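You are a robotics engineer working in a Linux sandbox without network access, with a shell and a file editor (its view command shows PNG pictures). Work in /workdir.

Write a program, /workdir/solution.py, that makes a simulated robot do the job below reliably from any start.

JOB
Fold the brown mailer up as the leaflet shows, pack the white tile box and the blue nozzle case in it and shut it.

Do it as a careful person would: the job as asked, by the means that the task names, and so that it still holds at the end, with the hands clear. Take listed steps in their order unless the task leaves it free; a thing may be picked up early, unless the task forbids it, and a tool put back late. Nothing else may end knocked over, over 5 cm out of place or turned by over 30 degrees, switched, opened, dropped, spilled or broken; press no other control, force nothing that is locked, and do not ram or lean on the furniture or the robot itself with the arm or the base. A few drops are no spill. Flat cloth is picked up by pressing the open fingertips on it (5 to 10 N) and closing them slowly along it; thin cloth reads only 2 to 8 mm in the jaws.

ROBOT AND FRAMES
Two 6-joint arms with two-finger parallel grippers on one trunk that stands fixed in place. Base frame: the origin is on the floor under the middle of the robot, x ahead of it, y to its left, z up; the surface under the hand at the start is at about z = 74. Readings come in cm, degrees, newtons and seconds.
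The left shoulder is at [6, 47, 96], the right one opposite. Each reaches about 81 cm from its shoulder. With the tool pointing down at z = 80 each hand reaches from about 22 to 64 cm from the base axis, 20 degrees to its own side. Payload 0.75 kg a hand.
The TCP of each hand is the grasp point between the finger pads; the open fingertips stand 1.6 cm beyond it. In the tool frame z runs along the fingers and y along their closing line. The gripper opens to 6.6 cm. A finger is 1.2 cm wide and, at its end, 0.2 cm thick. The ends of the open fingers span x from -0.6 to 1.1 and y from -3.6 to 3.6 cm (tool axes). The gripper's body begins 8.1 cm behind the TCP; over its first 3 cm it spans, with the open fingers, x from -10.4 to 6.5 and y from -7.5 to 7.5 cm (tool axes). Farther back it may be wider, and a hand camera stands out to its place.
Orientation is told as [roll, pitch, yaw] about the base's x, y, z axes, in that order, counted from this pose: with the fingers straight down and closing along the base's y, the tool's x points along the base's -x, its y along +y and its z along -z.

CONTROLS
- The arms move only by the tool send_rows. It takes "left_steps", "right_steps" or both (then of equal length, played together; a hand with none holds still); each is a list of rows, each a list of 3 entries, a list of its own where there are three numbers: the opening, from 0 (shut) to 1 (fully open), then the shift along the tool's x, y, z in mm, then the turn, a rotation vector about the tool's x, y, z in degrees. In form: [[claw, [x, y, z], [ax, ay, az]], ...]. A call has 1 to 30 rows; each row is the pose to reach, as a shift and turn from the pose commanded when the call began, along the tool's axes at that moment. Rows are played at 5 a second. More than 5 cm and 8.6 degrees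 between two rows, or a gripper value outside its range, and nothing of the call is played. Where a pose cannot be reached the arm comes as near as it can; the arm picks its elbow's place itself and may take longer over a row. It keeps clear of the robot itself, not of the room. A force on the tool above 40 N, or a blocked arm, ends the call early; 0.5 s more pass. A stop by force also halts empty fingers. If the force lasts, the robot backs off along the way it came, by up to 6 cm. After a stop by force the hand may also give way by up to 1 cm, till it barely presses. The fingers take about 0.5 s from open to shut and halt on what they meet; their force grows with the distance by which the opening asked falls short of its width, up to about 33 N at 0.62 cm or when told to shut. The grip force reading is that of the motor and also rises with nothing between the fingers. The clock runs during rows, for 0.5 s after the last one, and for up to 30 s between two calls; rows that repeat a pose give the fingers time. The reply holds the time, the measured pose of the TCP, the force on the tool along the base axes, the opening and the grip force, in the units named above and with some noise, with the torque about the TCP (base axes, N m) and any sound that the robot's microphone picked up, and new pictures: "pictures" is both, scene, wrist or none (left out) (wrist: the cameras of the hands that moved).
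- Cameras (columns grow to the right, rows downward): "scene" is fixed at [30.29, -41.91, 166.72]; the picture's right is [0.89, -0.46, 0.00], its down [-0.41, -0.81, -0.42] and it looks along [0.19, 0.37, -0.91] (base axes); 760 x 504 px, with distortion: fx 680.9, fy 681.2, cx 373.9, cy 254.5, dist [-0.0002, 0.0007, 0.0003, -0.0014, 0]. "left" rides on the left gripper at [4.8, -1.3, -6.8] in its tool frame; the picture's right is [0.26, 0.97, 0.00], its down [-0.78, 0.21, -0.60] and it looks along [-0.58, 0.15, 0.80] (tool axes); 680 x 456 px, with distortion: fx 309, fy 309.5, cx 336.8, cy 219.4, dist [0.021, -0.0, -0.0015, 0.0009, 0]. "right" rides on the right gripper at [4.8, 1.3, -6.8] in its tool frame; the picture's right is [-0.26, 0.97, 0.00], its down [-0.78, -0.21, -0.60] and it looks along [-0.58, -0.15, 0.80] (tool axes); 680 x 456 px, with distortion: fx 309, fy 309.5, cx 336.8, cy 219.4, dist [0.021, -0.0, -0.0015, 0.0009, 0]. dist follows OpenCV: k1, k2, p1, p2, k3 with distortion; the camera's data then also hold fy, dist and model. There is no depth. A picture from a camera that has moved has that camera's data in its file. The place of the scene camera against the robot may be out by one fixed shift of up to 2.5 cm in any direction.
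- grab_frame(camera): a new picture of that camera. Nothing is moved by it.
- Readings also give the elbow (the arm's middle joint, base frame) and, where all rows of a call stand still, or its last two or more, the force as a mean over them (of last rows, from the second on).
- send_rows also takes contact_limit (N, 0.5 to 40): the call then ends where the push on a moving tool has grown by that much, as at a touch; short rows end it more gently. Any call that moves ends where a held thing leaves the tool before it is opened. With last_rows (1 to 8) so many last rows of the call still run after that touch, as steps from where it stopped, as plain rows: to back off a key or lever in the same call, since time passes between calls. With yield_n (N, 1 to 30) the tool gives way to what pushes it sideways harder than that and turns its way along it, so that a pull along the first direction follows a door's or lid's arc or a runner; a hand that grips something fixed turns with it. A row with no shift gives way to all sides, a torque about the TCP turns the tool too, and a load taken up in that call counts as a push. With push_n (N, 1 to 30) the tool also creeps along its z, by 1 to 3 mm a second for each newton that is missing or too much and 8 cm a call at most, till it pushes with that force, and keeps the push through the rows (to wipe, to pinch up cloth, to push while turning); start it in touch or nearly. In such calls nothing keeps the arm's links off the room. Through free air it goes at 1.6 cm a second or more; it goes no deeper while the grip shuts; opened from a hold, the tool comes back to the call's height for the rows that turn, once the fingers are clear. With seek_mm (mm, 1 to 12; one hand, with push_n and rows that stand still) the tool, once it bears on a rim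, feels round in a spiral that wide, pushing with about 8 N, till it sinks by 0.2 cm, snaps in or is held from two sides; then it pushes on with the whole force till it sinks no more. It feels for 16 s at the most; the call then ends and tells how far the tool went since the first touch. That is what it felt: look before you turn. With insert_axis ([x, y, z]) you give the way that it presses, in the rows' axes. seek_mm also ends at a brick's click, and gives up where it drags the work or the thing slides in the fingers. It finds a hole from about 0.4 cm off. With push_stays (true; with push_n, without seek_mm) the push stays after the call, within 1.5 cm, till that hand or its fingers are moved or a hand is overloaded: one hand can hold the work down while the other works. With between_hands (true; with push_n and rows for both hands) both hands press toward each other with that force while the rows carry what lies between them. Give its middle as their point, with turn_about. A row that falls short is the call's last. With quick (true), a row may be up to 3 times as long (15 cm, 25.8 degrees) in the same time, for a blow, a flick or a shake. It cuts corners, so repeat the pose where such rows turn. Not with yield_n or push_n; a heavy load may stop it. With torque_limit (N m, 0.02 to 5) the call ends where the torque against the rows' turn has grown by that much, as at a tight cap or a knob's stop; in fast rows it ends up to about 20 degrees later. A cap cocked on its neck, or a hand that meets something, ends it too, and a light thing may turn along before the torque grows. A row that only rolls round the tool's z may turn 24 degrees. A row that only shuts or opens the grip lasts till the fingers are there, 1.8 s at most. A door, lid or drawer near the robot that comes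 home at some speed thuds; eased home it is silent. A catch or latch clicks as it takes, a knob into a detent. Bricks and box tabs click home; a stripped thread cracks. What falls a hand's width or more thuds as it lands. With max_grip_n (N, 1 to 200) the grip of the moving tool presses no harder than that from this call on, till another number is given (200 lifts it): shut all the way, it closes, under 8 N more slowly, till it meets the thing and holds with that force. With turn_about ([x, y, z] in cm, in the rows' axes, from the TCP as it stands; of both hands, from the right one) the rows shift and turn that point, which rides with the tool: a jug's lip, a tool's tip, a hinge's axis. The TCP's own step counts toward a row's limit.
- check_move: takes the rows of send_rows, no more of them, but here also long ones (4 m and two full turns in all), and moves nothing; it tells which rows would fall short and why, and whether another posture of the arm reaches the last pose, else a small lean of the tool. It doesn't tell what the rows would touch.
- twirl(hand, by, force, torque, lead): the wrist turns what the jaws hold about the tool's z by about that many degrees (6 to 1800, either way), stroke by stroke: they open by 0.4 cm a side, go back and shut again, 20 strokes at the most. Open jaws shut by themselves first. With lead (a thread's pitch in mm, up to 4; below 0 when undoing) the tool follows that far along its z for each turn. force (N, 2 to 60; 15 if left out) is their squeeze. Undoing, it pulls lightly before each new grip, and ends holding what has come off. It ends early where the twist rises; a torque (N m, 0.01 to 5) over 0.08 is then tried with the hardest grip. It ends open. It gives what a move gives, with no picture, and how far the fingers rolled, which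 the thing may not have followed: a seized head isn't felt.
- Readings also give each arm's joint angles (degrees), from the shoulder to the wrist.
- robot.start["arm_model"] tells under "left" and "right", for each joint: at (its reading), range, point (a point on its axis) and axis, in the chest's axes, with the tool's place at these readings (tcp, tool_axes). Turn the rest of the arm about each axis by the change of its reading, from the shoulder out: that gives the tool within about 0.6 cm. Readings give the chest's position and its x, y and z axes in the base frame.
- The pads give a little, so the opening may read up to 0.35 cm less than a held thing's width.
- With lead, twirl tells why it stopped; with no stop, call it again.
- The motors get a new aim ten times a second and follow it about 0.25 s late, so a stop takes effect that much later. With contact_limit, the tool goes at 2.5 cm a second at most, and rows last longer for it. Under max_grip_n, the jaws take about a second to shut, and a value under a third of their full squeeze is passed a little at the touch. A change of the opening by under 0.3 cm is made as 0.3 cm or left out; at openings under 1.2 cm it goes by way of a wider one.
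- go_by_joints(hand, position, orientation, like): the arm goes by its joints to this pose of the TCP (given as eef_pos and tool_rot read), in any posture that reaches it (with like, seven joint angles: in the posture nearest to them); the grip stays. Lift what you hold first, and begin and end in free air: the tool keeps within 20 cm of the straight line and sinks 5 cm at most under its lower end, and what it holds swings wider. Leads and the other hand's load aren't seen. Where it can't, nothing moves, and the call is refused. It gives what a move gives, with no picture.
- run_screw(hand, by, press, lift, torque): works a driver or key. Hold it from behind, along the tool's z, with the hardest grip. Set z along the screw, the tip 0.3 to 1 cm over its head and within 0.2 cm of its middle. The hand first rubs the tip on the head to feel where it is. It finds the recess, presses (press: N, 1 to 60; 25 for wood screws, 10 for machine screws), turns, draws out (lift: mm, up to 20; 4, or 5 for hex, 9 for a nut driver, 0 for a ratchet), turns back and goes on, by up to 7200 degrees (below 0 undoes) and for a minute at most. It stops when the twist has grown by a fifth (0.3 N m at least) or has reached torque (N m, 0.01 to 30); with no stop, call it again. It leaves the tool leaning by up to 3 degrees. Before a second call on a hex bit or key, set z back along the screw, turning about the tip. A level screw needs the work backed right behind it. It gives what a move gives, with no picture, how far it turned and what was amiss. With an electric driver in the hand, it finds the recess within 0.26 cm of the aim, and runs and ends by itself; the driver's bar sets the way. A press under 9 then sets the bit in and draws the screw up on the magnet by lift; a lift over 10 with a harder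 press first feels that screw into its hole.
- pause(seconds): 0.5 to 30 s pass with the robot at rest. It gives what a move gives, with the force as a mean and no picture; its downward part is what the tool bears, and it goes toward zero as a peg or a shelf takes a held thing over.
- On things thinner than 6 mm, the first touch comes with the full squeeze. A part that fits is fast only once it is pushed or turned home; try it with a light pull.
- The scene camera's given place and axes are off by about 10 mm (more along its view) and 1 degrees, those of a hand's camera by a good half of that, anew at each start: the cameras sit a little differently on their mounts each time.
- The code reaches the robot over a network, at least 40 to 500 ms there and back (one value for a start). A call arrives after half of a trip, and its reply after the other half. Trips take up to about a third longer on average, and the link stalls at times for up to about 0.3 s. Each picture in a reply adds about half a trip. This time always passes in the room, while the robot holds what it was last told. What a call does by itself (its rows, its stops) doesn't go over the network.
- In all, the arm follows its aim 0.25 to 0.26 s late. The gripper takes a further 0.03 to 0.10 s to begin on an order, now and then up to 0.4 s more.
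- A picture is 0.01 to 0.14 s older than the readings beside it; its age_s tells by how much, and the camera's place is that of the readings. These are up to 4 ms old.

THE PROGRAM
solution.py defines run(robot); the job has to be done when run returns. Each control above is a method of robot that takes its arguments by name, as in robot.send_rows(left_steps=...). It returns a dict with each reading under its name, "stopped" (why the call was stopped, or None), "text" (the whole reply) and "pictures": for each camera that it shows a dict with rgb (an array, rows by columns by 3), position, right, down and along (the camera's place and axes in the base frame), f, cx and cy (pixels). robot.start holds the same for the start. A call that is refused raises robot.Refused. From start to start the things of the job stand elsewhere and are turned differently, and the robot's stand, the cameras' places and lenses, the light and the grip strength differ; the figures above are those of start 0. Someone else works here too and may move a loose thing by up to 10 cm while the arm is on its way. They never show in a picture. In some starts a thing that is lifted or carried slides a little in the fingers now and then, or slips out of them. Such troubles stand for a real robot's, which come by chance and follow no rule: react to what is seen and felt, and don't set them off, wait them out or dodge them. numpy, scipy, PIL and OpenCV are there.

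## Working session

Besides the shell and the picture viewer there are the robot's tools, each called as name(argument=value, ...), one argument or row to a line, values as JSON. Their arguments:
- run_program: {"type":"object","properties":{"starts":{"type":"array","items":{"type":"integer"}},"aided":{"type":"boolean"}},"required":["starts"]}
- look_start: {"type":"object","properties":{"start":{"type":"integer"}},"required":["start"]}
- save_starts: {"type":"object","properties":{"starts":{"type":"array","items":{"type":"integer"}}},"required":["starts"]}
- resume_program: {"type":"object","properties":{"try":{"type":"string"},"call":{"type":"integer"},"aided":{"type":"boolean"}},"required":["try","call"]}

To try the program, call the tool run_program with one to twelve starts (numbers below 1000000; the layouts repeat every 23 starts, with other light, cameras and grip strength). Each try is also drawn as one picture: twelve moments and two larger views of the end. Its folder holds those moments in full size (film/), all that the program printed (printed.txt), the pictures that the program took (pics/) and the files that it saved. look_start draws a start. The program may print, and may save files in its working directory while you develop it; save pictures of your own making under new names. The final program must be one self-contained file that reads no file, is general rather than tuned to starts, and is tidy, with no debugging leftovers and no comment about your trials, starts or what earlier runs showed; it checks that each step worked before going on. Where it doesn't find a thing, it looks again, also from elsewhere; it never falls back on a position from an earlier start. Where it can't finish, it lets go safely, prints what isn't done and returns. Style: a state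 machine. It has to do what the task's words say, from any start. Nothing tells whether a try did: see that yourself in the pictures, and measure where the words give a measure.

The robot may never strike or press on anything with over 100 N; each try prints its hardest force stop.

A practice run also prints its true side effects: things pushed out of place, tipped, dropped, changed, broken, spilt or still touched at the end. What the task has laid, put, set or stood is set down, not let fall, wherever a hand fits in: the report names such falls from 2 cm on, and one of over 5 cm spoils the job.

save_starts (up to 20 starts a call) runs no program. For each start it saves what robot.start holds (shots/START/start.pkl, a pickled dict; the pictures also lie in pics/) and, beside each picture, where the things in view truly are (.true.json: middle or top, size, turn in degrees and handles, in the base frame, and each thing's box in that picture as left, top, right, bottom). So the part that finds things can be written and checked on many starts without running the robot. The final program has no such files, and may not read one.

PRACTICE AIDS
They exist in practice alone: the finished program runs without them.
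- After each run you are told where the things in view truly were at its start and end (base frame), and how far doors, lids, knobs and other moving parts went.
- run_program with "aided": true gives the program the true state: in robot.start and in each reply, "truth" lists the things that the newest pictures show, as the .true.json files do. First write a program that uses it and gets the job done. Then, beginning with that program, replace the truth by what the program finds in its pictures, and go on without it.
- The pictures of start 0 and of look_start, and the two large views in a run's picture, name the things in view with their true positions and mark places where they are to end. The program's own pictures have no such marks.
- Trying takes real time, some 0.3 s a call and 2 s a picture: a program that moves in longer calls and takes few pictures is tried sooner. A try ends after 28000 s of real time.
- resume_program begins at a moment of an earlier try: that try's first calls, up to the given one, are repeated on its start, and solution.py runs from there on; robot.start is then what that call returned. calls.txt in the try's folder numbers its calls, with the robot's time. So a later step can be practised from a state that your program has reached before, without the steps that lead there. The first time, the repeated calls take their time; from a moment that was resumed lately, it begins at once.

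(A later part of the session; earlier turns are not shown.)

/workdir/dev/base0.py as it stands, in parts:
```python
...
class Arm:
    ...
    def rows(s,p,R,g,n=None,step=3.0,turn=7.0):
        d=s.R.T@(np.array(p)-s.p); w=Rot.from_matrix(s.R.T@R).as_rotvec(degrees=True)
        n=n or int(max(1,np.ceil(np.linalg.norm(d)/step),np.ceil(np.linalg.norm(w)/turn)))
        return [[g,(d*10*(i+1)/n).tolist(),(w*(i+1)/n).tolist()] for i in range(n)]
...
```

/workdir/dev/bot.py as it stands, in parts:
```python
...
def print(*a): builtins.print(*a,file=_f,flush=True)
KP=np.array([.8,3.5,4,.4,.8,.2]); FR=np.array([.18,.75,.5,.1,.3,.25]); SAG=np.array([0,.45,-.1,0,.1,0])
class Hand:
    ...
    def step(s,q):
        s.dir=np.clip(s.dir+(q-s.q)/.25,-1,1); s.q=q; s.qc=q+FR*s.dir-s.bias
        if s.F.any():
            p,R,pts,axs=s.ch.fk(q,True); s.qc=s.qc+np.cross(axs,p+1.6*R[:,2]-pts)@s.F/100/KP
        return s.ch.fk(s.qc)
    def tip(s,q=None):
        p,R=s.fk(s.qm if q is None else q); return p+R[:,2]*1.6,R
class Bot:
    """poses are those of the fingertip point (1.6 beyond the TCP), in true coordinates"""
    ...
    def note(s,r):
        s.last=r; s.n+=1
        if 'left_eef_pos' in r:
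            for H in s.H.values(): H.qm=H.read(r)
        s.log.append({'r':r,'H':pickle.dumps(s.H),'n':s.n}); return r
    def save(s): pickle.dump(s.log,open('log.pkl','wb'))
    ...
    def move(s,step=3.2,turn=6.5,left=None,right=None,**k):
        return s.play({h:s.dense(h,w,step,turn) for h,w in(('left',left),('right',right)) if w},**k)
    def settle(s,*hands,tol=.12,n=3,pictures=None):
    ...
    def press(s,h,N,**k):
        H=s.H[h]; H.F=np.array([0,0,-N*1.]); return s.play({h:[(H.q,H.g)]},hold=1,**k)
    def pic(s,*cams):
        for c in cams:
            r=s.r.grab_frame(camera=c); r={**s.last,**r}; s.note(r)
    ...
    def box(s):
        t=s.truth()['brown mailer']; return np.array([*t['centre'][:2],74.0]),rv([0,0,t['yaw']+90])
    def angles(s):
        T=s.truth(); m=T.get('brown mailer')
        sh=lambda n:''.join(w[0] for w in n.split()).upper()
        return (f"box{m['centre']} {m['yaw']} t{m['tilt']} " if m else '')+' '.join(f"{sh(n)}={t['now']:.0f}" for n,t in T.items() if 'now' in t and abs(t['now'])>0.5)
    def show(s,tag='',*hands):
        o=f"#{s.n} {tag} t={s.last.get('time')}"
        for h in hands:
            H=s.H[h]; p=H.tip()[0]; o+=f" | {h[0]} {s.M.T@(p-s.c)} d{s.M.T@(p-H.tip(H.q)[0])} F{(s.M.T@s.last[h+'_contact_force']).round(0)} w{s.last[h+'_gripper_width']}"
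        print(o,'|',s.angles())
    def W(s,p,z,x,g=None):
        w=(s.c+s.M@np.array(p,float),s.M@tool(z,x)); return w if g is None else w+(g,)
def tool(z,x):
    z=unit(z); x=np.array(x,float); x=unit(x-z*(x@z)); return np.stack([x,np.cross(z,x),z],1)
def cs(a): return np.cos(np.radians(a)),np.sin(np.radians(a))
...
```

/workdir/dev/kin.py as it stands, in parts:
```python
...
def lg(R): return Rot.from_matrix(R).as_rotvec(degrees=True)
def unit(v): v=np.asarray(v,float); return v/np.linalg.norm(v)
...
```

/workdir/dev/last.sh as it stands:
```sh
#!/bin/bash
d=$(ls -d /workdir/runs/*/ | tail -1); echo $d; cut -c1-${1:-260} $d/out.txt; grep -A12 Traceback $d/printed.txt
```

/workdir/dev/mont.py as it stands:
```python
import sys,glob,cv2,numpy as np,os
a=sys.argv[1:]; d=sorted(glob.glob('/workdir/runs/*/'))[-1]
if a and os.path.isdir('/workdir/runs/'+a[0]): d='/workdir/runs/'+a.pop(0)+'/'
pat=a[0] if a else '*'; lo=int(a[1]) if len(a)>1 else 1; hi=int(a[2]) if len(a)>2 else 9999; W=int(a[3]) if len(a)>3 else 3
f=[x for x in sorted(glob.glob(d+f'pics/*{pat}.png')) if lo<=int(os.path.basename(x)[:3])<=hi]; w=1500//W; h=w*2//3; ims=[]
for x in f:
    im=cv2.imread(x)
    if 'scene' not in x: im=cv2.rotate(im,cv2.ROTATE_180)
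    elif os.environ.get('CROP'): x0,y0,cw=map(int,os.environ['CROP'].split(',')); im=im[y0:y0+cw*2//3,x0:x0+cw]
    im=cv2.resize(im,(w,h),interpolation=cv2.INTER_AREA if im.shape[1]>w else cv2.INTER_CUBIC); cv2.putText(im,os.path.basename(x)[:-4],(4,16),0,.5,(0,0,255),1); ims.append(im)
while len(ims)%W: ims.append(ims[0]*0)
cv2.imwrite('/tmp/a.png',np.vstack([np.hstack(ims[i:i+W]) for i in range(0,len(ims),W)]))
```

View /workdir/runs/009_start11/film.png

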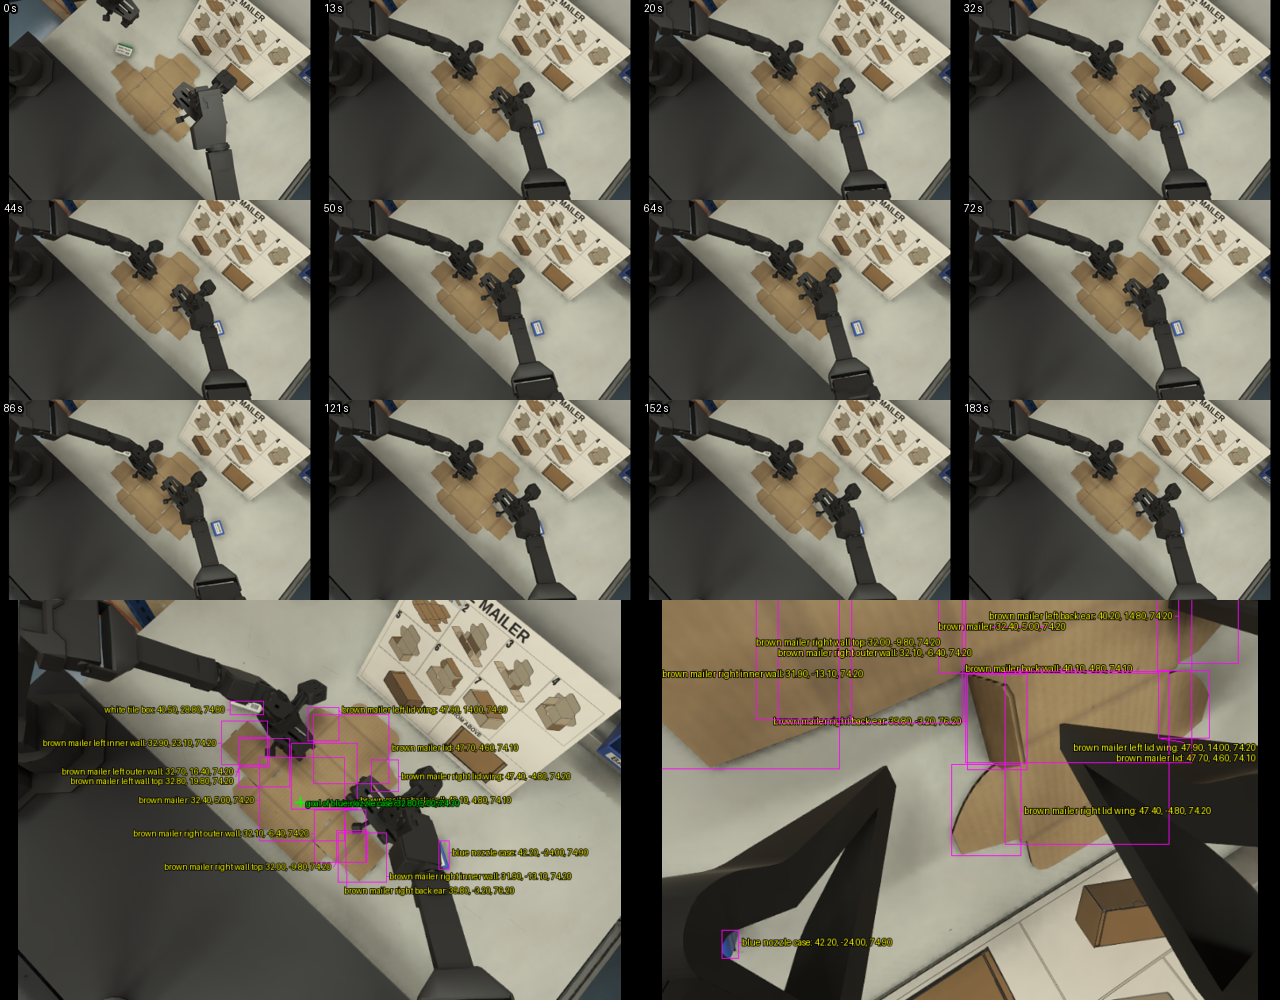

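```bash
cd /workdir; cat > solution.py <<'E'
import sys; sys.path.insert(0,'/workdir/dev')
from bot import *
def run(robot):
    b=Bot(robot,pickle.load(open('/workdir/dev/cal11.pkl','rb'))); b.c,b.M=b.box(); W=b.W
    c,s=cs(55); zl=[0,-c,-s]; xl=[0,1,0]; X=[-1,0,0]
    e=76; c,s=cs(e); zr=[0,c,-s]
    Rr=tool(zr,X); off=Rr[:,1]*3.3*np.sign(Rr[2,1])
    def low(p,g=1.0): return W(np.array(p)+off,zr,X,g)
    x=7.4
    b.move(left=[W([-5.3,5,8],zl,xl,1)],right=[low([x,-12.8,6])]); b.show('pre','left','right')
    b.move(left=[W([-5.3,5,.4],zl,xl,1)],right=[low([x,-12.8,.7])],step=1.2); b.show('near','left','right')
    b.press('left',12); b.settle('right'); b.show('press','left','right')
    b.move(right=[low([x,-12.7,-.25])],step=.25,hold=1); b.show('down','right')
    b.move(right=[low([x,-12.1,-.1])],step=.15); b.show('in','right')
    b.move(right=[low([x,-12.1,-.1],0)],max_grip_n=4); b.show('close','right'); print(b.last['text'])
    for z in (.3,.6,1,1.5,2,2.5,3):
        b.move(right=[low([x,-12.1,z],0)],step=.15); b.show(f'up {z} {b.last["right_grasp_force"]}','right')
    b.pic('right','scene','left')
    b.save()
E
```

```text
(no output)
```

run_program(
  starts=[11],
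  aided=true,
)

```text
start 11: the program ran to its end; ended at 36 s after 18 calls; force stops 0; side effects: lab mailer is still touched; lab mailer front is still touched; picture: runs/012_start11/film.png
truly, at the start (base frame, cm): brown mailer middle [32.0, 5.1, 74.1], turned -94.0 degrees; white tile box middle [40.5, 28.8, 74.8], turned -66.0 degrees; brown mailer inside top [32.4, 5.1, 74.3], turned -94.0 degrees; blue nozzle case middle [42.2, -24.0, 74.9], turned -121.0 degrees; brown mailer right inner wall middle [30.8, -13.0, 74.1], turned to -0.0 degrees (shut 90.0, open 0.0); brown mailer right wall top middle [31.0, -9.7, 74.1], turned to -0.0 degrees (shut 90.0, open 0.0); brown mailer left inner wall middle [33.2, 23.1, 74.1], turned to -0.0 degrees (shut 90.0, open 0.0); brown mailer right outer wall middle [31.2, -6.3, 74.1], turned to -0.0 degrees (shut 90.0, open 0.0); brown mailer right back ear middle [38.9, -5.4, 74.1], turned to 0.0 degrees (shut 90.0, open 0.0); brown mailer left wall top middle [33.0, 19.8, 74.1], turned to -0.0 degrees (shut 90.0, open 0.0); brown mailer left back ear middle [40.2, 14.6, 74.1], turned to 0.0 degrees (shut 90.0, open 0.0); brown mailer left outer wall middle [32.8, 16.5, 74.1], turned to -0.0 degrees (shut 90.0, open 0.0); brown mailer right front ear middle [23.8, -4.4, 74.1], turned to -0.0 degrees (shut 90.0, open 0.0); brown mailer left lid wing middle [47.8, 13.5, 74.1], turned to 0.0 degrees (shut 90.0, open 0.0); brown mailer right lid wing middle [46.5, -5.3, 74.1], turned to 0.0 degrees (shut 90.0, open 0.0); brown mailer back wall middle [39.7, 4.6, 74.1], turned to -0.0 degrees (shut 90.0, open 0.0)
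truly, at the end (base frame, cm): brown mailer middle [32.7, 5.2, 74.2], turned -90.0 degrees; white tile box middle [40.5, 28.8, 74.8], turned -66.0 degrees; brown mailer inside top [33.1, 5.2, 74.3], turned -90.0 degrees; blue nozzle case middle [42.2, -24.0, 74.9], turned -121.0 degrees; brown mailer left front ear middle [25.2, 15.2, 74.2], turned to 0.0 degrees (shut 90.0, open 0.0); brown mailer right back ear middle [40.3, -4.8, 74.4], turned to 6.3 degrees (shut 90.0, open 0.0); brown mailer front wall middle [25.1, 5.2, 74.1], turned to -0.0 degrees (shut 90.0, open 0.0); brown mailer left outer wall middle [32.8, 16.6, 74.2], turned to 0.0 degrees (shut 90.0, open 0.0); brown mailer right outer wall middle [32.7, -6.2, 74.2], turned to 0.0 degrees (shut 90.0, open 0.0); brown mailer right wall top middle [32.7, -9.6, 74.2], turned to -0.0 degrees (shut 90.0, open 0.0); brown mailer right lid wing middle [47.9, -4.2, 74.2], turned to 0.0 degrees (shut 90.0, open 0.0); brown mailer back wall middle [40.5, 5.2, 74.2], turned to -0.0 degrees (shut 90.0, open 0.0); brown mailer right inner wall middle [32.7, -12.9, 74.2], turned to -0.0 degrees (shut 90.0, open 0.0); brown mailer left inner wall middle [32.8, 23.3, 74.2], turned to -0.0 degrees (shut 90.0, open 0.0); brown mailer left back ear middle [40.3, 15.2, 74.2], turned to 0.0 degrees (shut 90.0, open 0.0); brown mailer lid middle [48.0, 5.2, 74.2], turned to 0.0 degrees (shut 90.0, open 0.0)
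truly, parts that move: brown mailer right inner wall turns from 90 (shut) to 0 (open) degrees: -0 at the start, -0 to -0 on the way, -0 at the end; brown mailer right wall top turns from 90 (shut) to 0 (open) degrees: -0 at the start, -0 to -0 on the way, -0 at the end; brown mailer left inner wall turns from 90 (shut) to 0 (open) degrees: -0 at the start, -0 to -0 on the way, -0 at the end; brown mailer right outer wall turns from 90 (shut) to 0 (open) degrees: -0 at the start, -0 to -0 on the way, 0 at the end; brown mailer right back ear turns from 90 (shut) to 0 (open) degrees: 0 at the start, 0 to 15.7 on the way, 6.3 at the end; brown mailer left wall top turns from 90 (shut) to 0 (open) degrees: -0 at the start, -0 to -0 on the way, -0 at the end; brown mailer left back ear turns from 90 (shut) to 0 (open) degrees: 0 at the start, 0 to 0 on the way, 0 at the end; brown mailer left outer wall turns from 90 (shut) to 0 (open) degrees: -0 at the start, -0 to -0 on the way, 0 at the end
```

```bash
cd /workdir; dev/last.sh; python3 dev/mont.py
```

```text
/workdir/runs/012_start11/
#1 pre t=4.0 | l [-5.27  5.33  7.68] d[ 0.03  0.33 -0.32] F[-2.  2.  2.] w6.59 | r [ 7.37 -9.79  6.96] d[-0.03 -0.19  0.16] F[0. 1. 4.] w6.59 | box[32.0, 5.1, 74.1] -94.0 t0 
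#2 near t=6.4 | l [-4.87  4.89  0.83] d[ 0.43 -0.11  0.43] F[-6.  7. 12.] w6.59 | r [ 7.4 -9.8  1.4] d[ 0.   -0.2  -0.09] F[-3. -5.  4.] w6.59 | box[32.2, 4.8, 74.2] -93.0 t0 
#5 press t=10.4 | l [-4.77  4.84  0.76] d[ 0.53 -0.16  0.36] F[-4.  4. 24.] w6.59 | r [ 7.34 -9.58  1.41] d[-0.06  0.02 -0.09] F[ 9. 10. -7.] w6.59 | box[32.3, 4.8, 74.2] -93.0 t0 
#6 down t=12.4 | r [ 7.42 -9.51  0.75] d[ 0.02 -0.01  0.21] F[-8. -9.  6.] w6.59 | box[32.3, 4.8, 74.2] -93.0 t0 
#7 in t=14.3 | r [ 7.73 -9.25  0.73] d[ 0.33 -0.35  0.03] F[ -9. -13.   5.] w6.59 | box[32.3, 4.8, 74.2] -93.0 t0 
#8 close t=20.7 | r [ 8.26 -9.66  0.62] d[ 0.86 -0.77 -0.08] F[ -7. -16.   4.] w4.8 | box[32.6, 5.0, 74.2] -91.0 t0 RBE=2
time: 20.7
left_eef_pos: [28.58, 11.62, 76.51]
left_tool_rot: [0.5, -35.9, -90.2]
left_contact_force: [-3.9, 4.2, 24.1]
left_mean force: [-4.14, 4.11, 23.68]
left_ft_torque: [-0.03, 0.61, 0.1]
left_gripper_width: 6.59
left_grasp_force: 0.0
left_joint angles: [46.5, 28.2, 0.0, 125.7, 94.1, 23.5, -132.1]
left_elbow: [19.4, 32.9, 119.59]
right_eef_pos: [39.4, -5.02, 76.37]
right_tool_rot: [14.3, -2.2, -2.8]
right_contact_force: [-7.8, -15.0, 4.2]
right_mean force: [-6.14, -11.77, 3.09]
right_ft_torque: [0.18, -0.17, 0.02]
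right_gripper_width: 4.8
right_grasp_force: 2.2
right_joint angles: [48.9, 43.9, 0.0, 82.5, 10.8, 41.5, 43.9]
right_elbow: [22.5, -28.09, 113.5]
right joints allow a turn about the tool's z of: [130.0, -220.0]
chest position: [-0.01, -0.01, 96.03]
chest axes: [[1.0, 0.0, 0.0003], [0.0, 1.0, 0.0001], [-0.0003, -0.0001, 1.0]]
#9 up 0.3 3.4 t=22.8 | r [ 8.42 -9.78  0.82] d[ 1.02 -0.88 -0.28] F[10.  7. -8.] w4.25 | box[32.6, 5.1, 74.2] -91.0 t0 RBE=6
#10 up 0.6 2.2 t=24.3 | r [ 8.49 -9.65  1.18] d[ 1.09 -0.76 -0.22] F[ 5.  1. -9.] w4.21 | box[32.7, 5.2, 74.2] -90.0 t0 RBE=10
#11 up 1 2.3 t=26.3 | r [ 8.58 -9.68  1.55] d[ 1.18 -0.79 -0.25] F[ 6.  2. -9.] w3.86 | box[32.7, 5.2, 74.2] -90.0 t0 RBE=16
#12 up 1.5 0.0 t=28.8 | r [ 7.3  -8.56  2.42] d[-0.1   0.34  0.12] F[ 4.  5. -6.] w2.46 | box[32.8, 5.2, 74.2] -90.0 t0 RBE=6
#13 up 2 25.8 t=30.4 | r [ 7.43 -8.66  2.91] d[0.03 0.24 0.11] F[ 4.  5. -7.] w0.0 | box[32.8, 5.2, 74.2] -90.0 t0 RBE=6
#14 up 2.5 25.7 t=32.2 | r [ 7.45 -8.64  3.37] d[0.05 0.26 0.07] F[ 4.  5. -8.] w0.0 | box[32.8, 5.2, 74.2] -90.0 t0 RBE=6
#15 up 3 25.7 t=33.9 | r [ 7.41 -8.62  3.86] d[0.01 0.28 0.06] F[ 4.  4. -8.] w0.0 | box[32.7, 5.2, 74.2] -90.0 t0 RBE=6
```

```bash
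cd /workdir; cat >> dev/bot.py <<'E'
def say(b,tag,*h): b.show(tag,*h)
def earpose(b,sx,sy,th,r,a,back,g,xs=-1,shift=0):
    """fingertip on the ear of wall sx, side sy; back = direction from the tip to the wrist"""
    c,s=cs(th); h=np.array([sx*c,0,s]); back=unit(back); d=unit(back-h*(back@h)); n=np.cross(h,d)
    n*=np.sign(n@(np.array([-sx*s,0,c])*abs(d[1])-np.array([0,sy,0])*(d@[-sx*s,0,c])))
    p=np.array([sx*4.64,sy*8,.14])+r*h+a*d+shift*n
    return b.W(p,-back,xs*h,g)
E
cat > solution.py <<'E'
import sys; sys.path.insert(0,'/workdir/dev')
from bot import *
def run(robot):
    b=Bot(robot,pickle.load(open('/workdir/dev/cal11.pkl','rb'))); b.c,b.M=b.box(); W=b.W
    c,s=cs(60); zl=[0,-c,-s]; xl=[0,1,0]; X=[-1,0,0]
    e=74; c,s=cs(e); zr=[0,c,-s]
    Rr=tool(zr,X); off=Rr[:,1]*3.3*np.sign(Rr[2,1])
    def low(p,g=1.0): return W(np.array(p)+off,zr,X,g)
    x=7.6
    b.move(left=[W([0,17,8],zl,xl,1)],right=[low([x,-12.8,6])])
    b.move(left=[W([0,17,1.1],zl,xl,1)],right=[low([x,-12.8,.7])],step=1.2)
    b.settle('right','left'); b.press('left',14);  b.show('press','left','right')
    for k in range(2):
        b.move(right=[low([x,-12.7,-.2])],step=.25,hold=1); b.show('down','right')
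        b.move(right=[low([x,-12.3,-.1])],step=.15); b.show('in','right')
        b.move(right=[low([x,-12.3,-.1],0)],max_grip_n=2); b.show('close','right')
        for z in (.5,1,1.5)+((2,2.5) if k else ()):
            b.move(right=[low([x,-12.3,z],0)],step=.15); b.show(f'up {z} {b.last["right_grasp_force"]}','right')
        if k==0:
            b.move(right=[low([x,-12.8,1.5],1)],hold=3); b.show('open','right')
    b.pic('right','scene')
    b.save()
E
```

```text
(no output)
```

run_program(
  starts=[11],
  aided=true,
)

```text
start 11: the program ran to its end; ended at 50 s after 23 calls; force stops 0; side effects: lab mailer left inner is still touched; picture: runs/013_start11/film.png
truly, at the start (base frame, cm): brown mailer middle [32.0, 5.1, 74.1], turned -94.0 degrees; white tile box middle [40.5, 28.8, 74.8], turned -66.0 degrees; brown mailer inside top [32.4, 5.1, 74.3], turned -94.0 degrees; blue nozzle case middle [42.2, -24.0, 74.9], turned -121.0 degrees; brown mailer right inner wall middle [30.8, -13.0, 74.1], turned to -0.0 degrees (shut 90.0, open 0.0); brown mailer right wall top middle [31.0, -9.7, 74.1], turned to -0.0 degrees (shut 90.0, open 0.0); brown mailer left inner wall middle [33.2, 23.1, 74.1], turned to -0.0 degrees (shut 90.0, open 0.0); brown mailer right outer wall middle [31.2, -6.3, 74.1], turned to -0.0 degrees (shut 90.0, open 0.0); brown mailer right back ear middle [38.9, -5.4, 74.1], turned to 0.0 degrees (shut 90.0, open 0.0); brown mailer left wall top middle [33.0, 19.8, 74.1], turned to -0.0 degrees (shut 90.0, open 0.0); brown mailer left back ear middle [40.2, 14.6, 74.1], turned to 0.0 degrees (shut 90.0, open 0.0); brown mailer left outer wall middle [32.8, 16.5, 74.1], turned to -0.0 degrees (shut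 90.0, open 0.0); brown mailer right front ear middle [23.8, -4.4, 74.1], turned to -0.0 degrees (shut 90.0, open 0.0); brown mailer left lid wing middle [47.8, 13.5, 74.1], turned to 0.0 degrees (shut 90.0, open 0.0); brown mailer right lid wing middle [46.5, -5.3, 74.1], turned to 0.0 degrees (shut 90.0, open 0.0); brown mailer back wall middle [39.7, 4.6, 74.1], turned to -0.0 degrees (shut 90.0, open 0.0)
truly, at the end (base frame, cm): brown mailer middle [32.3, 5.1, 74.9], turned -93.0 degrees; white tile box middle [40.5, 28.8, 74.8], turned -66.0 degrees; brown mailer inside top [32.7, 5.1, 75.1], turned -93.0 degrees; blue nozzle case middle [42.2, -24.0, 74.9], turned -121.0 degrees; brown mailer left inner wall middle [33.2, 23.2, 74.1], turned to 1.1 degrees (shut 90.0, open 0.0); brown mailer right back ear middle [39.4, -5.1, 76.2], turned to 15.9 degrees (shut 90.0, open 0.0); brown mailer left wall top middle [33.1, 19.9, 74.2], turned to 1.1 degrees (shut 90.0, open 0.0); brown mailer left outer wall middle [32.9, 16.5, 74.3], turned to 1.7 degrees (shut 90.0, open 0.0); brown mailer right lid wing middle [47.0, -5.0, 75.6], turned to 0.0 degrees (shut 90.0, open 0.0); brown mailer right outer wall middle [31.7, -6.2, 75.7], turned to 0.0 degrees (shut 90.0, open 0.0); brown mailer right wall top middle [31.6, -9.6, 75.9], turned to -0.0 degrees (shut 90.0, open 0.0); brown mailer back wall middle [40.0, 4.8, 74.9], turned to 0.0 degrees (shut 90.0, open 0.0); brown mailer left front ear middle [25.3, 15.5, 74.3], turned to 0.3 degrees (shut 90.0, open 0.0); brown mailer left back ear middle [40.4, 14.7, 74.3], turned to 0.3 degrees (shut 90.0, open 0.0); brown mailer right inner wall middle [31.4, -12.9, 76.2], turned to -0.0 degrees (shut 90.0, open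 0.0); brown mailer lid middle [47.6, 4.4, 74.9], turned to 0.0 degrees (shut 90.0, open 0.0)
truly, parts that move: brown mailer right inner wall turns from 90 (shut) to 0 (open) degrees: -0 at the start, -0 to -0 on the way, -0 at the end; brown mailer right wall top turns from 90 (shut) to 0 (open) degrees: -0 at the start, -0 to -0 on the way, -0 at the end; brown mailer left inner wall turns from 90 (shut) to 0 (open) degrees: -0 at the start, -0 to 1.1 on the way, 1.1 at the end; brown mailer right outer wall turns from 90 (shut) to 0 (open) degrees: -0 at the start, -0 to -0 on the way, 0 at the end; brown mailer right back ear turns from 90 (shut) to 0 (open) degrees: 0 at the start, 0 to 15.9 on the way, 15.9 at the end; brown mailer left wall top turns from 90 (shut) to 0 (open) degrees: -0 at the start, -0.2 to 1.1 on the way, 1.1 at the end; brown mailer left back ear turns from 90 (shut) to 0 (open) degrees: 0 at the start, 0 to 0.3 on the way, 0.3 at the end; brown mailer left outer wall turns from 90 (shut) to 0 (open) degrees: -0 at the start, -0 to 1.7 on the way, 1.7 at the end
```

```bash
cd /workdir; dev/last.sh; python3 dev/mont.py
```

```text
/workdir/runs/013_start11/
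#6 press t=11.4 | l [-0.32 17.2   0.66] d[-0.32  0.2  -0.44] F[-2. -0. 15.] w6.59 | r [ 7.51 -9.42  1.76] d[-0.09  0.21  0.15] F[-1.  0. -5.] w6.59 | box[32.0, 5.1, 74.2] -94.0 t0 
#7 down t=13.3 | r [ 7.71 -9.35  0.97] d[0.11 0.18 0.26] F[-6. -7.  5.] w6.59 | box[32.0, 5.1, 74.2] -94.0 t0 
#8 in t=14.9 | r [ 7.74 -9.13  1.03] d[ 0.14 -0.    0.22] F[ -7. -10.   4.] w6.59 | box[32.0, 5.1, 74.2] -94.0 t0 
#9 close t=20.8 | r [ 7.97 -9.56  0.8 ] d[ 0.37 -0.43 -0.01] F[ -7. -12.   2.] w5.54 | box[32.1, 5.1, 74.2] -94.0 t0 
#10 up 0.5 0.0 t=23.8 | r [ 7.61 -9.    1.53] d[0.01 0.13 0.12] F[ 3.  4. -6.] w3.0 | box[32.1, 5.1, 74.2] -94.0 t0 RBE=1
#11 up 1 0.1 t=25.6 | r [ 7.57 -8.9   1.91] d[-0.03  0.23 -0.  ] F[ 2.  6. -9.] w0.0 | box[32.1, 5.1, 74.2] -94.0 t0 RBE=1
#12 up 1.5 0.1 t=27.3 | r [ 7.69 -8.88  2.52] d[0.09 0.24 0.11] F[ 5.  5. -8.] w0.0 | box[32.1, 5.1, 74.2] -94.0 t0 RBE=1
#13 open t=29.0 | r [ 7.5  -9.76  2.35] d[-0.1  -0.13 -0.06] F[ 9. 13. -6.] w6.55 | box[32.1, 5.1, 74.2] -94.0 t0 RBE=1
#14 down t=31.6 | r [ 7.68 -9.71  0.85] d[ 0.08 -0.18  0.14] F[-6. -9.  5.] w6.55 | box[32.1, 5.1, 74.2] -94.0 t0 RBE=1
#15 in t=33.1 | r [ 7.75 -9.1   1.  ] d[0.15 0.03 0.19] F[ -7. -11.   4.] w6.55 | box[32.1, 5.1, 74.2] -94.0 t0 RBE=1
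#16 close t=39.0 | r [ 8.   -9.49  0.8 ] d[ 0.4  -0.36 -0.01] F[ -7. -11.   4.] w5.54 | box[32.2, 5.1, 74.2] -93.0 t0 RBE=1
#17 up 0.5 1.3 t=40.9 | r [ 8.01 -9.49  1.21] d[ 0.41 -0.36 -0.2 ] F[ 5.  5. -9.] w5.54 | box[32.2, 5.1, 74.2] -93.0 t0 RBE=5
#18 up 1 2.3 t=43.1 | r [ 8.09 -9.54  1.65] d[ 0.49 -0.41 -0.26] F[ 5.  4. -9.] w5.26 | box[32.3, 5.1, 74.3] -93.0 t1 RBE=8
#19 up 1.5 1.9 t=44.9 | r [ 8.17 -9.5   2.27] d[ 0.57 -0.37 -0.14] F[ 8.  6. -9.] w5.26 | box[32.3, 5.1, 74.6] -93.0 t2 LIW=1 RBE=8 LWT=1 LOW=1
#20 up 2 1.8 t=46.6 | r [ 8.18 -9.45  2.81] d[ 0.58 -0.33 -0.1 ] F[ 6.  4. -8.] w5.23 | box[32.3, 5.1, 74.9] -93.0 t3 LIW=1 RBE=8 LWT=1 LOW=1
#21 up 2.5 2.2 t=48.3 | r [ 8.23 -9.46  3.39] d[ 0.63 -0.33 -0.02] F[ 8.  7. -7.] w4.88 | box[32.3, 5.1, 74.9] -93.0 t4 LIW=1 RBE=16 LWT=1 LOW=2
```

```bash
cd /workdir; cat > solution.py <<'E'
import sys; sys.path.insert(0,'/workdir/dev')
from bot import *
def run(robot):
    b=Bot(robot,pickle.load(open('/workdir/dev/cal11.pkl','rb'))); b.c,b.M=b.box(); W=b.W
    c,s=cs(60); zl=[0,-c,-s]; xl=[0,1,0]; X=[-1,0,0]
    x=7.5
    b.move(left=[W([7,6,8],zl,xl,1)],right=[W([x,-10,6],[0,.3,-1],X,1)])
    b.move(left=[W([7,6,1.1],zl,xl,1)],step=1.2)
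    b.settle('left'); b.press('left',14)
    for rep in range(2):
      for e in (84,74,64,54):
        for pre,st in ((.5,.15),(1.0,.15),(.8,.5)):
            c,s=cs(e); zr=[0,c,-s]; Rr=tool(zr,X); off=Rr[:,1]*3.3*np.sign(Rr[2,1])
            low=lambda p: W(np.array(p)+off,zr,X,1)
            b.c,b.M=b.box()
            b.move(right=[low([x,-12.7,1.2])])
            b.move(right=[low([x,-12.6,-.2]),low([x,-12.2+pre,-.1])],step=.25)
            H=b.H['right']; p=b.M.T@(H.tip()[0]-b.c)-off
            b.move(right=[low([x,-12.2+pre,.9])],step=st); p2=b.M.T@(H.tip()[0]-b.c)-off
            print(e,pre,st,p,p2,b.angles())
            b.move(right=[low([x,-12.8,1.5]),low([x,-11.5,1.5]),low([x,-11.5,0])],step=.8,hold=1)
            b.move(right=[low([x,-11.5,1.2])])
    b.save()
E
```

```text
(no output)
```

run_program(
  starts=[11],
  aided=true,
)

```text
start 11: the program ran to its end; ended at 251 s after 126 calls; force stops 0; side effects: lab mailer is still touched; picture: runs/014_start11/film.png
truly, at the start (base frame, cm): brown mailer middle [32.0, 5.1, 74.1], turned -94.0 degrees; white tile box middle [40.5, 28.8, 74.8], turned -66.0 degrees; brown mailer inside top [32.4, 5.1, 74.3], turned -94.0 degrees; blue nozzle case middle [42.2, -24.0, 74.9], turned -121.0 degrees; brown mailer right inner wall middle [30.8, -13.0, 74.1], turned to -0.0 degrees (shut 90.0, open 0.0); brown mailer right wall top middle [31.0, -9.7, 74.1], turned to -0.0 degrees (shut 90.0, open 0.0); brown mailer left inner wall middle [33.2, 23.1, 74.1], turned to -0.0 degrees (shut 90.0, open 0.0); brown mailer right outer wall middle [31.2, -6.3, 74.1], turned to -0.0 degrees (shut 90.0, open 0.0); brown mailer right back ear middle [38.9, -5.4, 74.1], turned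 to 0.0 degrees (shut 90.0, open 0.0); brown mailer left wall top middle [33.0, 19.8, 74.1], turned to -0.0 degrees (shut 90.0, open 0.0); brown mailer left back ear middle [40.2, 14.6, 74.1], turned to 0.0 degrees (shut 90.0, open 0.0); brown mailer left outer wall middle [32.8, 16.5, 74.1], turned to -0.0 degrees (shut 90.0, open 0.0); brown mailer right front ear middle [23.8, -4.4, 74.1], turned to -0.0 degrees (shut 90.0, open 0.0); brown mailer left lid wing middle [47.8, 13.5, 74.1], turned to 0.0 degrees (shut 90.0, open 0.0); brown mailer right lid wing middle [46.5, -5.3, 74.1], turned to 0.0 degrees (shut 90.0, open 0.0); brown mailer back wall middle [39.7, 4.6, 74.1], turned to -0.0 degrees (shut 90.0, open 0.0)
truly, at the end (base frame, cm): brown mailer middle [34.9, 4.3, 74.1], turned -73.0 degrees; white tile box middle [40.5, 28.8, 74.8], turned -66.0 degrees; brown mailer inside top [35.3, 4.4, 74.3], turned -73.0 degrees; blue nozzle case middle [42.2, -24.0, 74.9], turned -121.0 degrees; brown mailer right back ear middle [45.1, -3.0, 74.1], turned to -0.0 degrees (shut 90.0, open 0.0); brown mailer left back ear middle [39.1, 16.1, 74.2], turned to 0.0 degrees (shut 90.0, open 0.0); brown mailer back wall middle [42.3, 6.6, 74.1], turned to 0.0 degrees (shut 90.0, open 0.0); brown mailer right outer wall middle [38.3, -6.6, 74.2], turned to 0.0 degrees (shut 90.0, open 0.0); brown mailer right lid wing middle [52.2, -0.2, 74.2], turned to 0.0 degrees (shut 90.0, open 0.0); brown mailer left outer wall middle [31.5, 15.2, 74.2], turned to 0.0 degrees (shut 90.0, open 0.0); brown mailer left lid wing middle [46.6, 17.8, 74.2], turned to 0.0 degrees (shut 90.0, open 0.0); brown mailer right wall top middle [39.3, -9.9, 74.2], turned to -0.0 degrees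 (shut 90.0, open 0.0); brown mailer lid middle [49.4, 8.8, 74.2], turned to -0.0 degrees (shut 90.0, open 0.0); brown mailer left wall top middle [30.5, 18.4, 74.2], turned to -0.0 degrees (shut 90.0, open 0.0); brown mailer right inner wall middle [40.3, -13.0, 74.2], turned to -0.0 degrees (shut 90.0, open 0.0); brown mailer left inner wall middle [29.5, 21.5, 74.2], turned to -0.0 degrees (shut 90.0, open 0.0)
truly, parts that move: brown mailer right inner wall turns from 90 (shut) to 0 (open) degrees: -0 at the start, -0 to -0 on the way, -0 at the end; brown mailer right wall top turns from 90 (shut) to 0 (open) degrees: -0 at the start, -0 to -0 on the way, -0 at the end; brown mailer left inner wall turns from 90 (shut) to 0 (open) degrees: -0 at the start, -0 to -0 on the way, -0 at the end; brown mailer right outer wall turns from 90 (shut) to 0 (open) degrees: -0 at the start, -0 to -0 on the way, 0 at the end; brown mailer right back ear turns from 90 (shut) to 0 (open) degrees: 0 at the start, 0 to 11.7 on the way, -0 at the end; brown mailer left wall top turns from 90 (shut) to 0 (open) degrees: -0 at the start, -0 to -0 on the way, -0 at the end; brown mailer left back ear turns from 90 (shut) to 0 (open) degrees: 0 at the start, 0 to 0 on the way, 0 at the end; brown mailer left outer wall turns from 90 (shut) to 0 (open) degrees: -0 at the start, -0 to -0 on the way, 0 at the end
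```

```bash
cd /workdir; dev/last.sh
```

```text
/workdir/runs/014_start11/
84 0.5 0.15 [  7.66 -11.83   0.17] [  7.55 -11.5    0.96] box[32.0, 5.1, 74.1] -94.0 t0 
84 1.0 0.15 [  8.44 -12.08  -0.15] [  8.58 -11.97   0.66] box[32.3, 5.0, 74.1] -92.0 t0 RBE=10
84 0.8 0.5 [  8.15 -12.15  -0.08] [  8.18 -12.12   0.43] box[32.4, 5.0, 74.2] -91.0 t0 RBE=7
74 0.5 0.15 [  7.9  -12.27  -0.02] [  7.97 -12.24   0.52] box[32.5, 4.9, 74.2] -90.0 t0 RBE=8
74 1.0 0.15 [  8.41 -12.11  -0.1 ] [  8.43 -12.05   0.58] box[32.8, 4.9, 74.1] -88.0 t0 RBE=9
74 0.8 0.5 [  7.72 -11.46   0.22] [  7.51 -11.29   0.71] box[32.8, 4.8, 74.1] -88.0 t0 
64 0.5 0.15 [  8.05 -12.22  -0.02] [  8.22 -12.11   0.78] box[33.0, 4.8, 74.2] -87.0 t0 RBE=11
64 1.0 0.15 [  8.33 -12.19  -0.05] [  8.37 -12.12   0.63] box[33.2, 4.7, 74.2] -85.0 t0 RBE=9
64 0.8 0.5 [  8.11 -12.25  -0.07] [  8.14 -12.21   0.39] box[33.3, 4.7, 74.1] -84.0 t0 RBE=6
54 0.5 0.15 [  8.09 -12.33   0.16] [  8.1  -12.26   0.73] box[33.5, 4.6, 74.1] -83.0 t0 RBE=8
54 1.0 0.15 [  8.44 -12.2   -0.04] [  7.31 -10.93   0.68] box[33.7, 4.6, 74.1] -82.0 t0 
54 0.8 0.5 [  8.26 -12.23  -0.03] [  7.33 -11.19   0.83] box[33.8, 4.5, 74.1] -81.0 t0 RBE=1
84 0.5 0.15 [  7.92 -12.18  -0.03] [  7.67 -11.5    0.8 ] box[34.0, 4.5, 74.1] -79.0 t0 
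84 1.0 0.15 [  8.26 -12.24  -0.18] [  8.42 -12.12   0.66] box[34.3, 4.4, 74.2] -78.0 t0 RBE=12
84 0.8 0.5 [  8.05 -12.17  -0.11] [  8.04 -12.13   0.39] box[34.4, 4.4, 74.1] -77.0 t0 RBE=6
74 0.5 0.15 [  7.94 -12.24  -0.03] [  7.41 -11.59   0.65] box[34.4, 4.4, 74.1] -76.0 t0 RBE=1
74 1.0 0.15 [  8.06 -11.59   0.16] [  7.53 -11.09   0.76] box[34.5, 4.4, 74.1] -76.0 t0 
74 0.8 0.5 [  8.13 -12.25  -0.02] [  7.4  -11.24   0.6 ] box[34.6, 4.3, 74.1] -75.0 t0 RBE=1
64 0.5 0.15 [  7.87 -12.24  -0.09] [  7.42 -11.62   0.49] box[34.7, 4.3, 74.1] -74.0 t0 RBE=1
64 1.0 0.15 [  8.21 -12.27  -0.09] [  8.17 -12.24   0.44] box[34.8, 4.3, 74.1] -74.0 t0 RBE=7
64 0.8 0.5 [  7.93 -12.22  -0.06] [  7.77 -12.23   0.34] box[34.8, 4.3, 74.2] -74.0 t0 RBE=6
54 0.5 0.15 [  8.   -12.27   0.01] [  7.55 -11.38   0.85] box[34.8, 4.3, 74.1] -74.0 t0 
54 1.0 0.15 [  8.25 -12.22  -0.07] [  7.23 -10.96   0.55] box[34.9, 4.3, 74.1] -73.0 t0 
54 0.8 0.5 [  8.24 -12.31  -0.09] [  7.56 -11.25   0.82] box[34.9, 4.3, 74.1] -73.0 t0 RBE=1
```

```bash
cd /workdir; sed -i 's/KP=np.array(\[.8,3.5,4,.4,.8,.2\])/KP=np.array([.75,4,4,.175,.65,.175])/' dev/bot.py; cat >> dev/bot.py <<'E'
def force(b,h,F,n=3,**k):
    H=b.H[h]; F0=H.F.copy(); F=b.M@np.array(F,float); p,R=H.cmd; rows=[]
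    for i in range(n+1):
        H.F=F0+(F-F0)*min(1,(i+1)/n); H.cmd=p2,R2=H.step(H.q); rows.append([float(H.g),(10*R.T@(p2-p)).tolist(),lg(R.T@R2).tolist()])
    r=b.note(b.r.send_rows(**{h+'_steps':rows},**k))
    if r['stopped']: print('!!',r['stopped'])
E
cat > solution.py <<'E'
import sys; sys.path.insert(0,'/workdir/dev')
from bot import *
def run(robot):
    b=Bot(robot,pickle.load(open('/workdir/dev/cal11.pkl','rb'))); b.c,b.M=b.box(); W=b.W
    c,s=cs(60); zl=[0,-c,-s]; xl=[0,1,0]; X=[-1,0,0]
    x=7.5
    b.move(left=[W([7,6,8],zl,xl,1)],right=[W([x,-10,6],[0,.3,-1],X,1)])
    b.move(left=[W([7,6,1.1],zl,xl,1)],step=1.2)
    b.settle('left'); force(b,'left',[0,0,-18])
    for rep in range(3):
      for e in (82,72,60):
        for F in (2,3.5,6):
            c,s=cs(e); zr=[0,c,-s]; Rr=tool(zr,X); off=Rr[:,1]*3.3*np.sign(Rr[2,1])
            low=lambda p: W(np.array(p)+off,zr,X,1)
            b.c,b.M=b.box(); H=b.H['right']
            b.move(right=[low([x,-12.7,1.2])])
            b.move(right=[low([x,-12.6,-.15]),low([x,-12.2,-.15])],step=.25)
            force(b,'right',[0,F,0])
            p=b.M.T@(H.tip()[0]-b.c)-off
            b.move(right=[low([x,-12.2,.9])],step=.15); p2=b.M.T@(H.tip()[0]-b.c)-off
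            print(e,F,p,p2,b.angles())
            force(b,'right',[0,0,0])
            b.move(right=[low([x,-12.8,1.5]),low([x,-11.5,1.5]),low([x,-11.5,0]),low([x,-11.5,-.05]),low([x,-11.5,1.2])],step=.8)
    b.save()
E
```

```text
(no output)
```

run_program(
  starts=[11],
  aided=true,
)

```text
start 11: the program ran to its end; ended at 343 s after 165 calls; force stops 0; side effects: lab mailer is still touched; picture: runs/015_start11/film.png
truly, at the start (base frame, cm): brown mailer middle [32.0, 5.1, 74.1], turned -94.0 degrees; white tile box middle [40.5, 28.8, 74.8], turned -66.0 degrees; brown mailer inside top [32.4, 5.1, 74.3], turned -94.0 degrees; blue nozzle case middle [42.2, -24.0, 74.9], turned -121.0 degrees; brown mailer right inner wall middle [30.8, -13.0, 74.1], turned to -0.0 degrees (shut 90.0, open 0.0); brown mailer right wall top middle [31.0, -9.7, 74.1], turned to -0.0 degrees (shut 90.0, open 0.0); brown mailer left inner wall middle [33.2, 23.1, 74.1], turned to -0.0 degrees (shut 90.0, open 0.0); brown mailer right outer wall middle [31.2, -6.3, 74.1], turned to -0.0 degrees (shut 90.0, open 0.0); brown mailer right back ear middle [38.9, -5.4, 74.1], turned to 0.0 degrees (shut 90.0, open 0.0); brown mailer left wall top middle [33.0, 19.8, 74.1], turned to -0.0 degrees (shut 90.0, open 0.0); brown mailer left back ear middle [40.2, 14.6, 74.1], turned to 0.0 degrees (shut 90.0, open 0.0); brown mailer left outer wall middle [32.8, 16.5, 74.1], turned to -0.0 degrees (shut 90.0, open 0.0); brown mailer right front ear middle [23.8, -4.4, 74.1], turned to -0.0 degrees (shut 90.0, open 0.0); brown mailer left lid wing middle [47.8, 13.5, 74.1], turned to 0.0 degrees (shut 90.0, open 0.0); brown mailer right lid wing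 middle [46.5, -5.3, 74.1], turned to 0.0 degrees (shut 90.0, open 0.0); brown mailer back wall middle [39.7, 4.6, 74.1], turned to -0.0 degrees (shut 90.0, open 0.0)
truly, at the end (base frame, cm): brown mailer middle [33.8, 5.5, 74.1], turned -81.0 degrees; white tile box middle [40.5, 28.8, 74.8], turned -66.0 degrees; brown mailer inside top [34.2, 5.5, 74.3], turned -81.0 degrees; brown mailer right back ear middle [42.8, -3.2, 74.2], turned to 2.3 degrees (shut 90.0, open 0.0); brown mailer left back ear middle [39.7, 16.5, 74.2], turned to 0.0 degrees (shut 90.0, open 0.0); brown mailer back wall middle [41.4, 6.7, 74.1], turned to 0.0 degrees (shut 90.0, open 0.0); brown mailer right outer wall middle [35.6, -5.8, 74.2], turned to -0.0 degrees (shut 90.0, open 0.0); brown mailer left outer wall middle [32.1, 16.7, 74.2], turned to 0.0 degrees (shut 90.0, open 0.0); brown mailer right lid wing middle [50.3, -1.5, 74.2], turned to 0.0 degrees (shut 90.0, open 0.0); brown mailer left lid wing middle [47.4, 17.1, 74.2], turned to 0.0 degrees (shut 90.0, open 0.0); brown mailer right wall top middle [36.1, -9.1, 74.2], turned to 0.0 degrees (shut 90.0, open 0.0); brown mailer lid middle [48.9, 7.8, 74.2], turned to -0.0 degrees (shut 90.0, open 0.0); brown mailer left wall top middle [31.5, 20.1, 74.2], turned to -0.0 degrees (shut 90.0, open 0.0); brown mailer right inner wall middle [36.6, -12.4, 74.2], turned to -0.0 degrees (shut 90.0, open 0.0); brown mailer left inner wall middle [31.0, 23.3, 74.2], turned to -0.0 degrees (shut 90.0, open 0.0); brown mailer left front ear middle [24.8, 14.2, 74.2], turned to 0.0 degrees (shut 90.0, open 0.0)
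truly, parts that move: brown mailer right inner wall turns from 90 (shut) to 0 (open) degrees: -0 at the start, -0 to -0 on the way, -0 at the end; brown mailer right wall top turns from 90 (shut) to 0 (open) degrees: -0 at the start, -0 to -0 on the way, 0 at the end; brown mailer left inner wall turns from 90 (shut) to 0 (open) degrees: -0 at the start, -0 to -0 on the way, -0 at the end; brown mailer right outer wall turns from 90 (shut) to 0 (open) degrees: -0 at the start, -0 to 0.1 on the way, -0 at the end; brown mailer right back ear turns from 90 (shut) to 0 (open) degrees: 0 at the start, 0 to 17.4 on the way, 2.3 at the end; brown mailer left wall top turns from 90 (shut) to 0 (open) degrees: -0 at the start, -0 to -0 on the way, -0 at the end; brown mailer left back ear turns from 90 (shut) to 0 (open) degrees: 0 at the start, 0 to 0 on the way, 0 at the end; brown mailer left outer wall turns from 90 (shut) to 0 (open) degrees: -0 at the start, -0 to -0 on the way, 0 at the end
```

```bash
cd /workdir; dev/last.sh
```

```text
/workdir/runs/015_start11/
82 2 [  6.8  -11.21   0.29] [  6.97 -10.94   1.38] box[31.9, 5.2, 74.1] -94.0 t0 
82 3.5 [  7.74 -12.11   0.01] [  7.83 -11.99   0.76] box[32.0, 5.3, 74.1] -93.0 t0 RBE=10
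82 6 [  8.09 -12.09   0.03] [  8.03 -12.01   0.88] box[32.0, 5.5, 74.1] -93.0 t0 RBE=11
72 2 [  7.79 -12.29  -0.04] [  7.84 -12.21   0.82] box[32.0, 5.5, 74.1] -93.0 t0 RBE=11
72 3.5 [  7.87 -12.23   0.05] [  7.77 -11.88   1.  ] box[32.1, 5.5, 74.1] -92.0 t0 
72 6 [  7.89 -12.24   0.06] [  8.09 -12.1    0.92] box[32.2, 5.6, 74.1] -92.0 t0 RBE=12
60 2 [  7.8  -12.31  -0.01] [  7.92 -12.17   0.9 ] box[32.3, 5.6, 74.1] -91.0 t0 RBE=12
60 3.5 [  8.05 -12.33   0.07] [  8.18 -12.2    0.91] box[32.4, 5.6, 74.1] -90.0 t0 RBE=12
60 6 [  8.2  -12.21   0.25] [  8.08 -12.04   1.12] box[32.7, 5.5, 74.1] -88.0 t0 RBE=13
82 2 [  7.77 -12.25  -0.05] [  7.78 -12.21   0.59] box[32.7, 5.5, 74.1] -88.0 t0 RBE=8
82 3.5 [  8.01 -12.21  -0.02] [  8.04 -12.17   0.55] box[32.8, 5.5, 74.1] -88.0 t0 RBE=8
82 6 [  8.02 -12.16   0.03] [  8.17 -12.03   0.93] box[32.9, 5.6, 74.1] -87.0 t0 RBE=12
72 2 [  7.96 -12.34  -0.03] [  7.97 -12.31   0.76] box[32.9, 5.6, 74.1] -87.0 t0 RBE=10
72 3.5 [  8.01 -12.33   0.01] [  7.95 -12.3    0.7 ] box[32.9, 5.6, 74.1] -87.0 t0 RBE=9
72 6 [  7.88 -12.33   0.06] [  7.98 -12.19   0.83] box[33.0, 5.6, 74.1] -87.0 t0 RBE=10
60 2 [  8.07 -12.29  -0.01] [  6.7  -10.88   1.09] box[33.0, 5.6, 74.1] -86.0 t0 
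60 3.5 [  8.09 -12.35   0.04] [  8.14 -12.26   1.05] box[33.1, 5.5, 74.1] -86.0 t0 RBE=14
60 6 [  8.19 -12.16   0.17] [  8.15 -12.04   1.13] box[33.2, 5.5, 74.1] -85.0 t0 RBE=14
82 2 [  7.64 -12.21  -0.04] [  7.82 -12.12   0.74] box[33.3, 5.5, 74.1] -84.0 t0 RBE=10
82 3.5 [  7.97 -12.29  -0.  ] [  8.01 -12.24   0.53] box[33.3, 5.5, 74.1] -84.0 t0 RBE=7
82 6 [  7.93 -12.26  -0.08] [  7.99 -12.16   0.73] box[33.4, 5.5, 74.2] -84.0 t0 RBE=11
72 2 [  7.86 -12.2    0.01] [  7.78 -12.16   0.8 ] box[33.5, 5.5, 74.1] -83.0 t0 RBE=11
72 3.5 [  7.92 -12.3   -0.01] [  7.96 -12.23   0.78] box[33.5, 5.5, 74.1] -83.0 t0 RBE=11
72 6 [  8.   -12.26   0.02] [  8.1  -12.14   0.85] box[33.6, 5.5, 74.1] -82.0 t0 RBE=12
60 2 [  8.08 -12.33   0.09] [  6.77 -10.7    1.32] box[33.7, 5.5, 74.1] -82.0 t0 RBE=2
60 3.5 [  7.95 -12.32   0.06] [  7.86 -12.19   0.97] box[33.7, 5.5, 74.1] -82.0 t0 RBE=13
60 6 [  8.2  -12.26   0.21] [  8.2  -12.06   1.35] box[33.8, 5.5, 74.1] -81.0 t0 RBE=17
```

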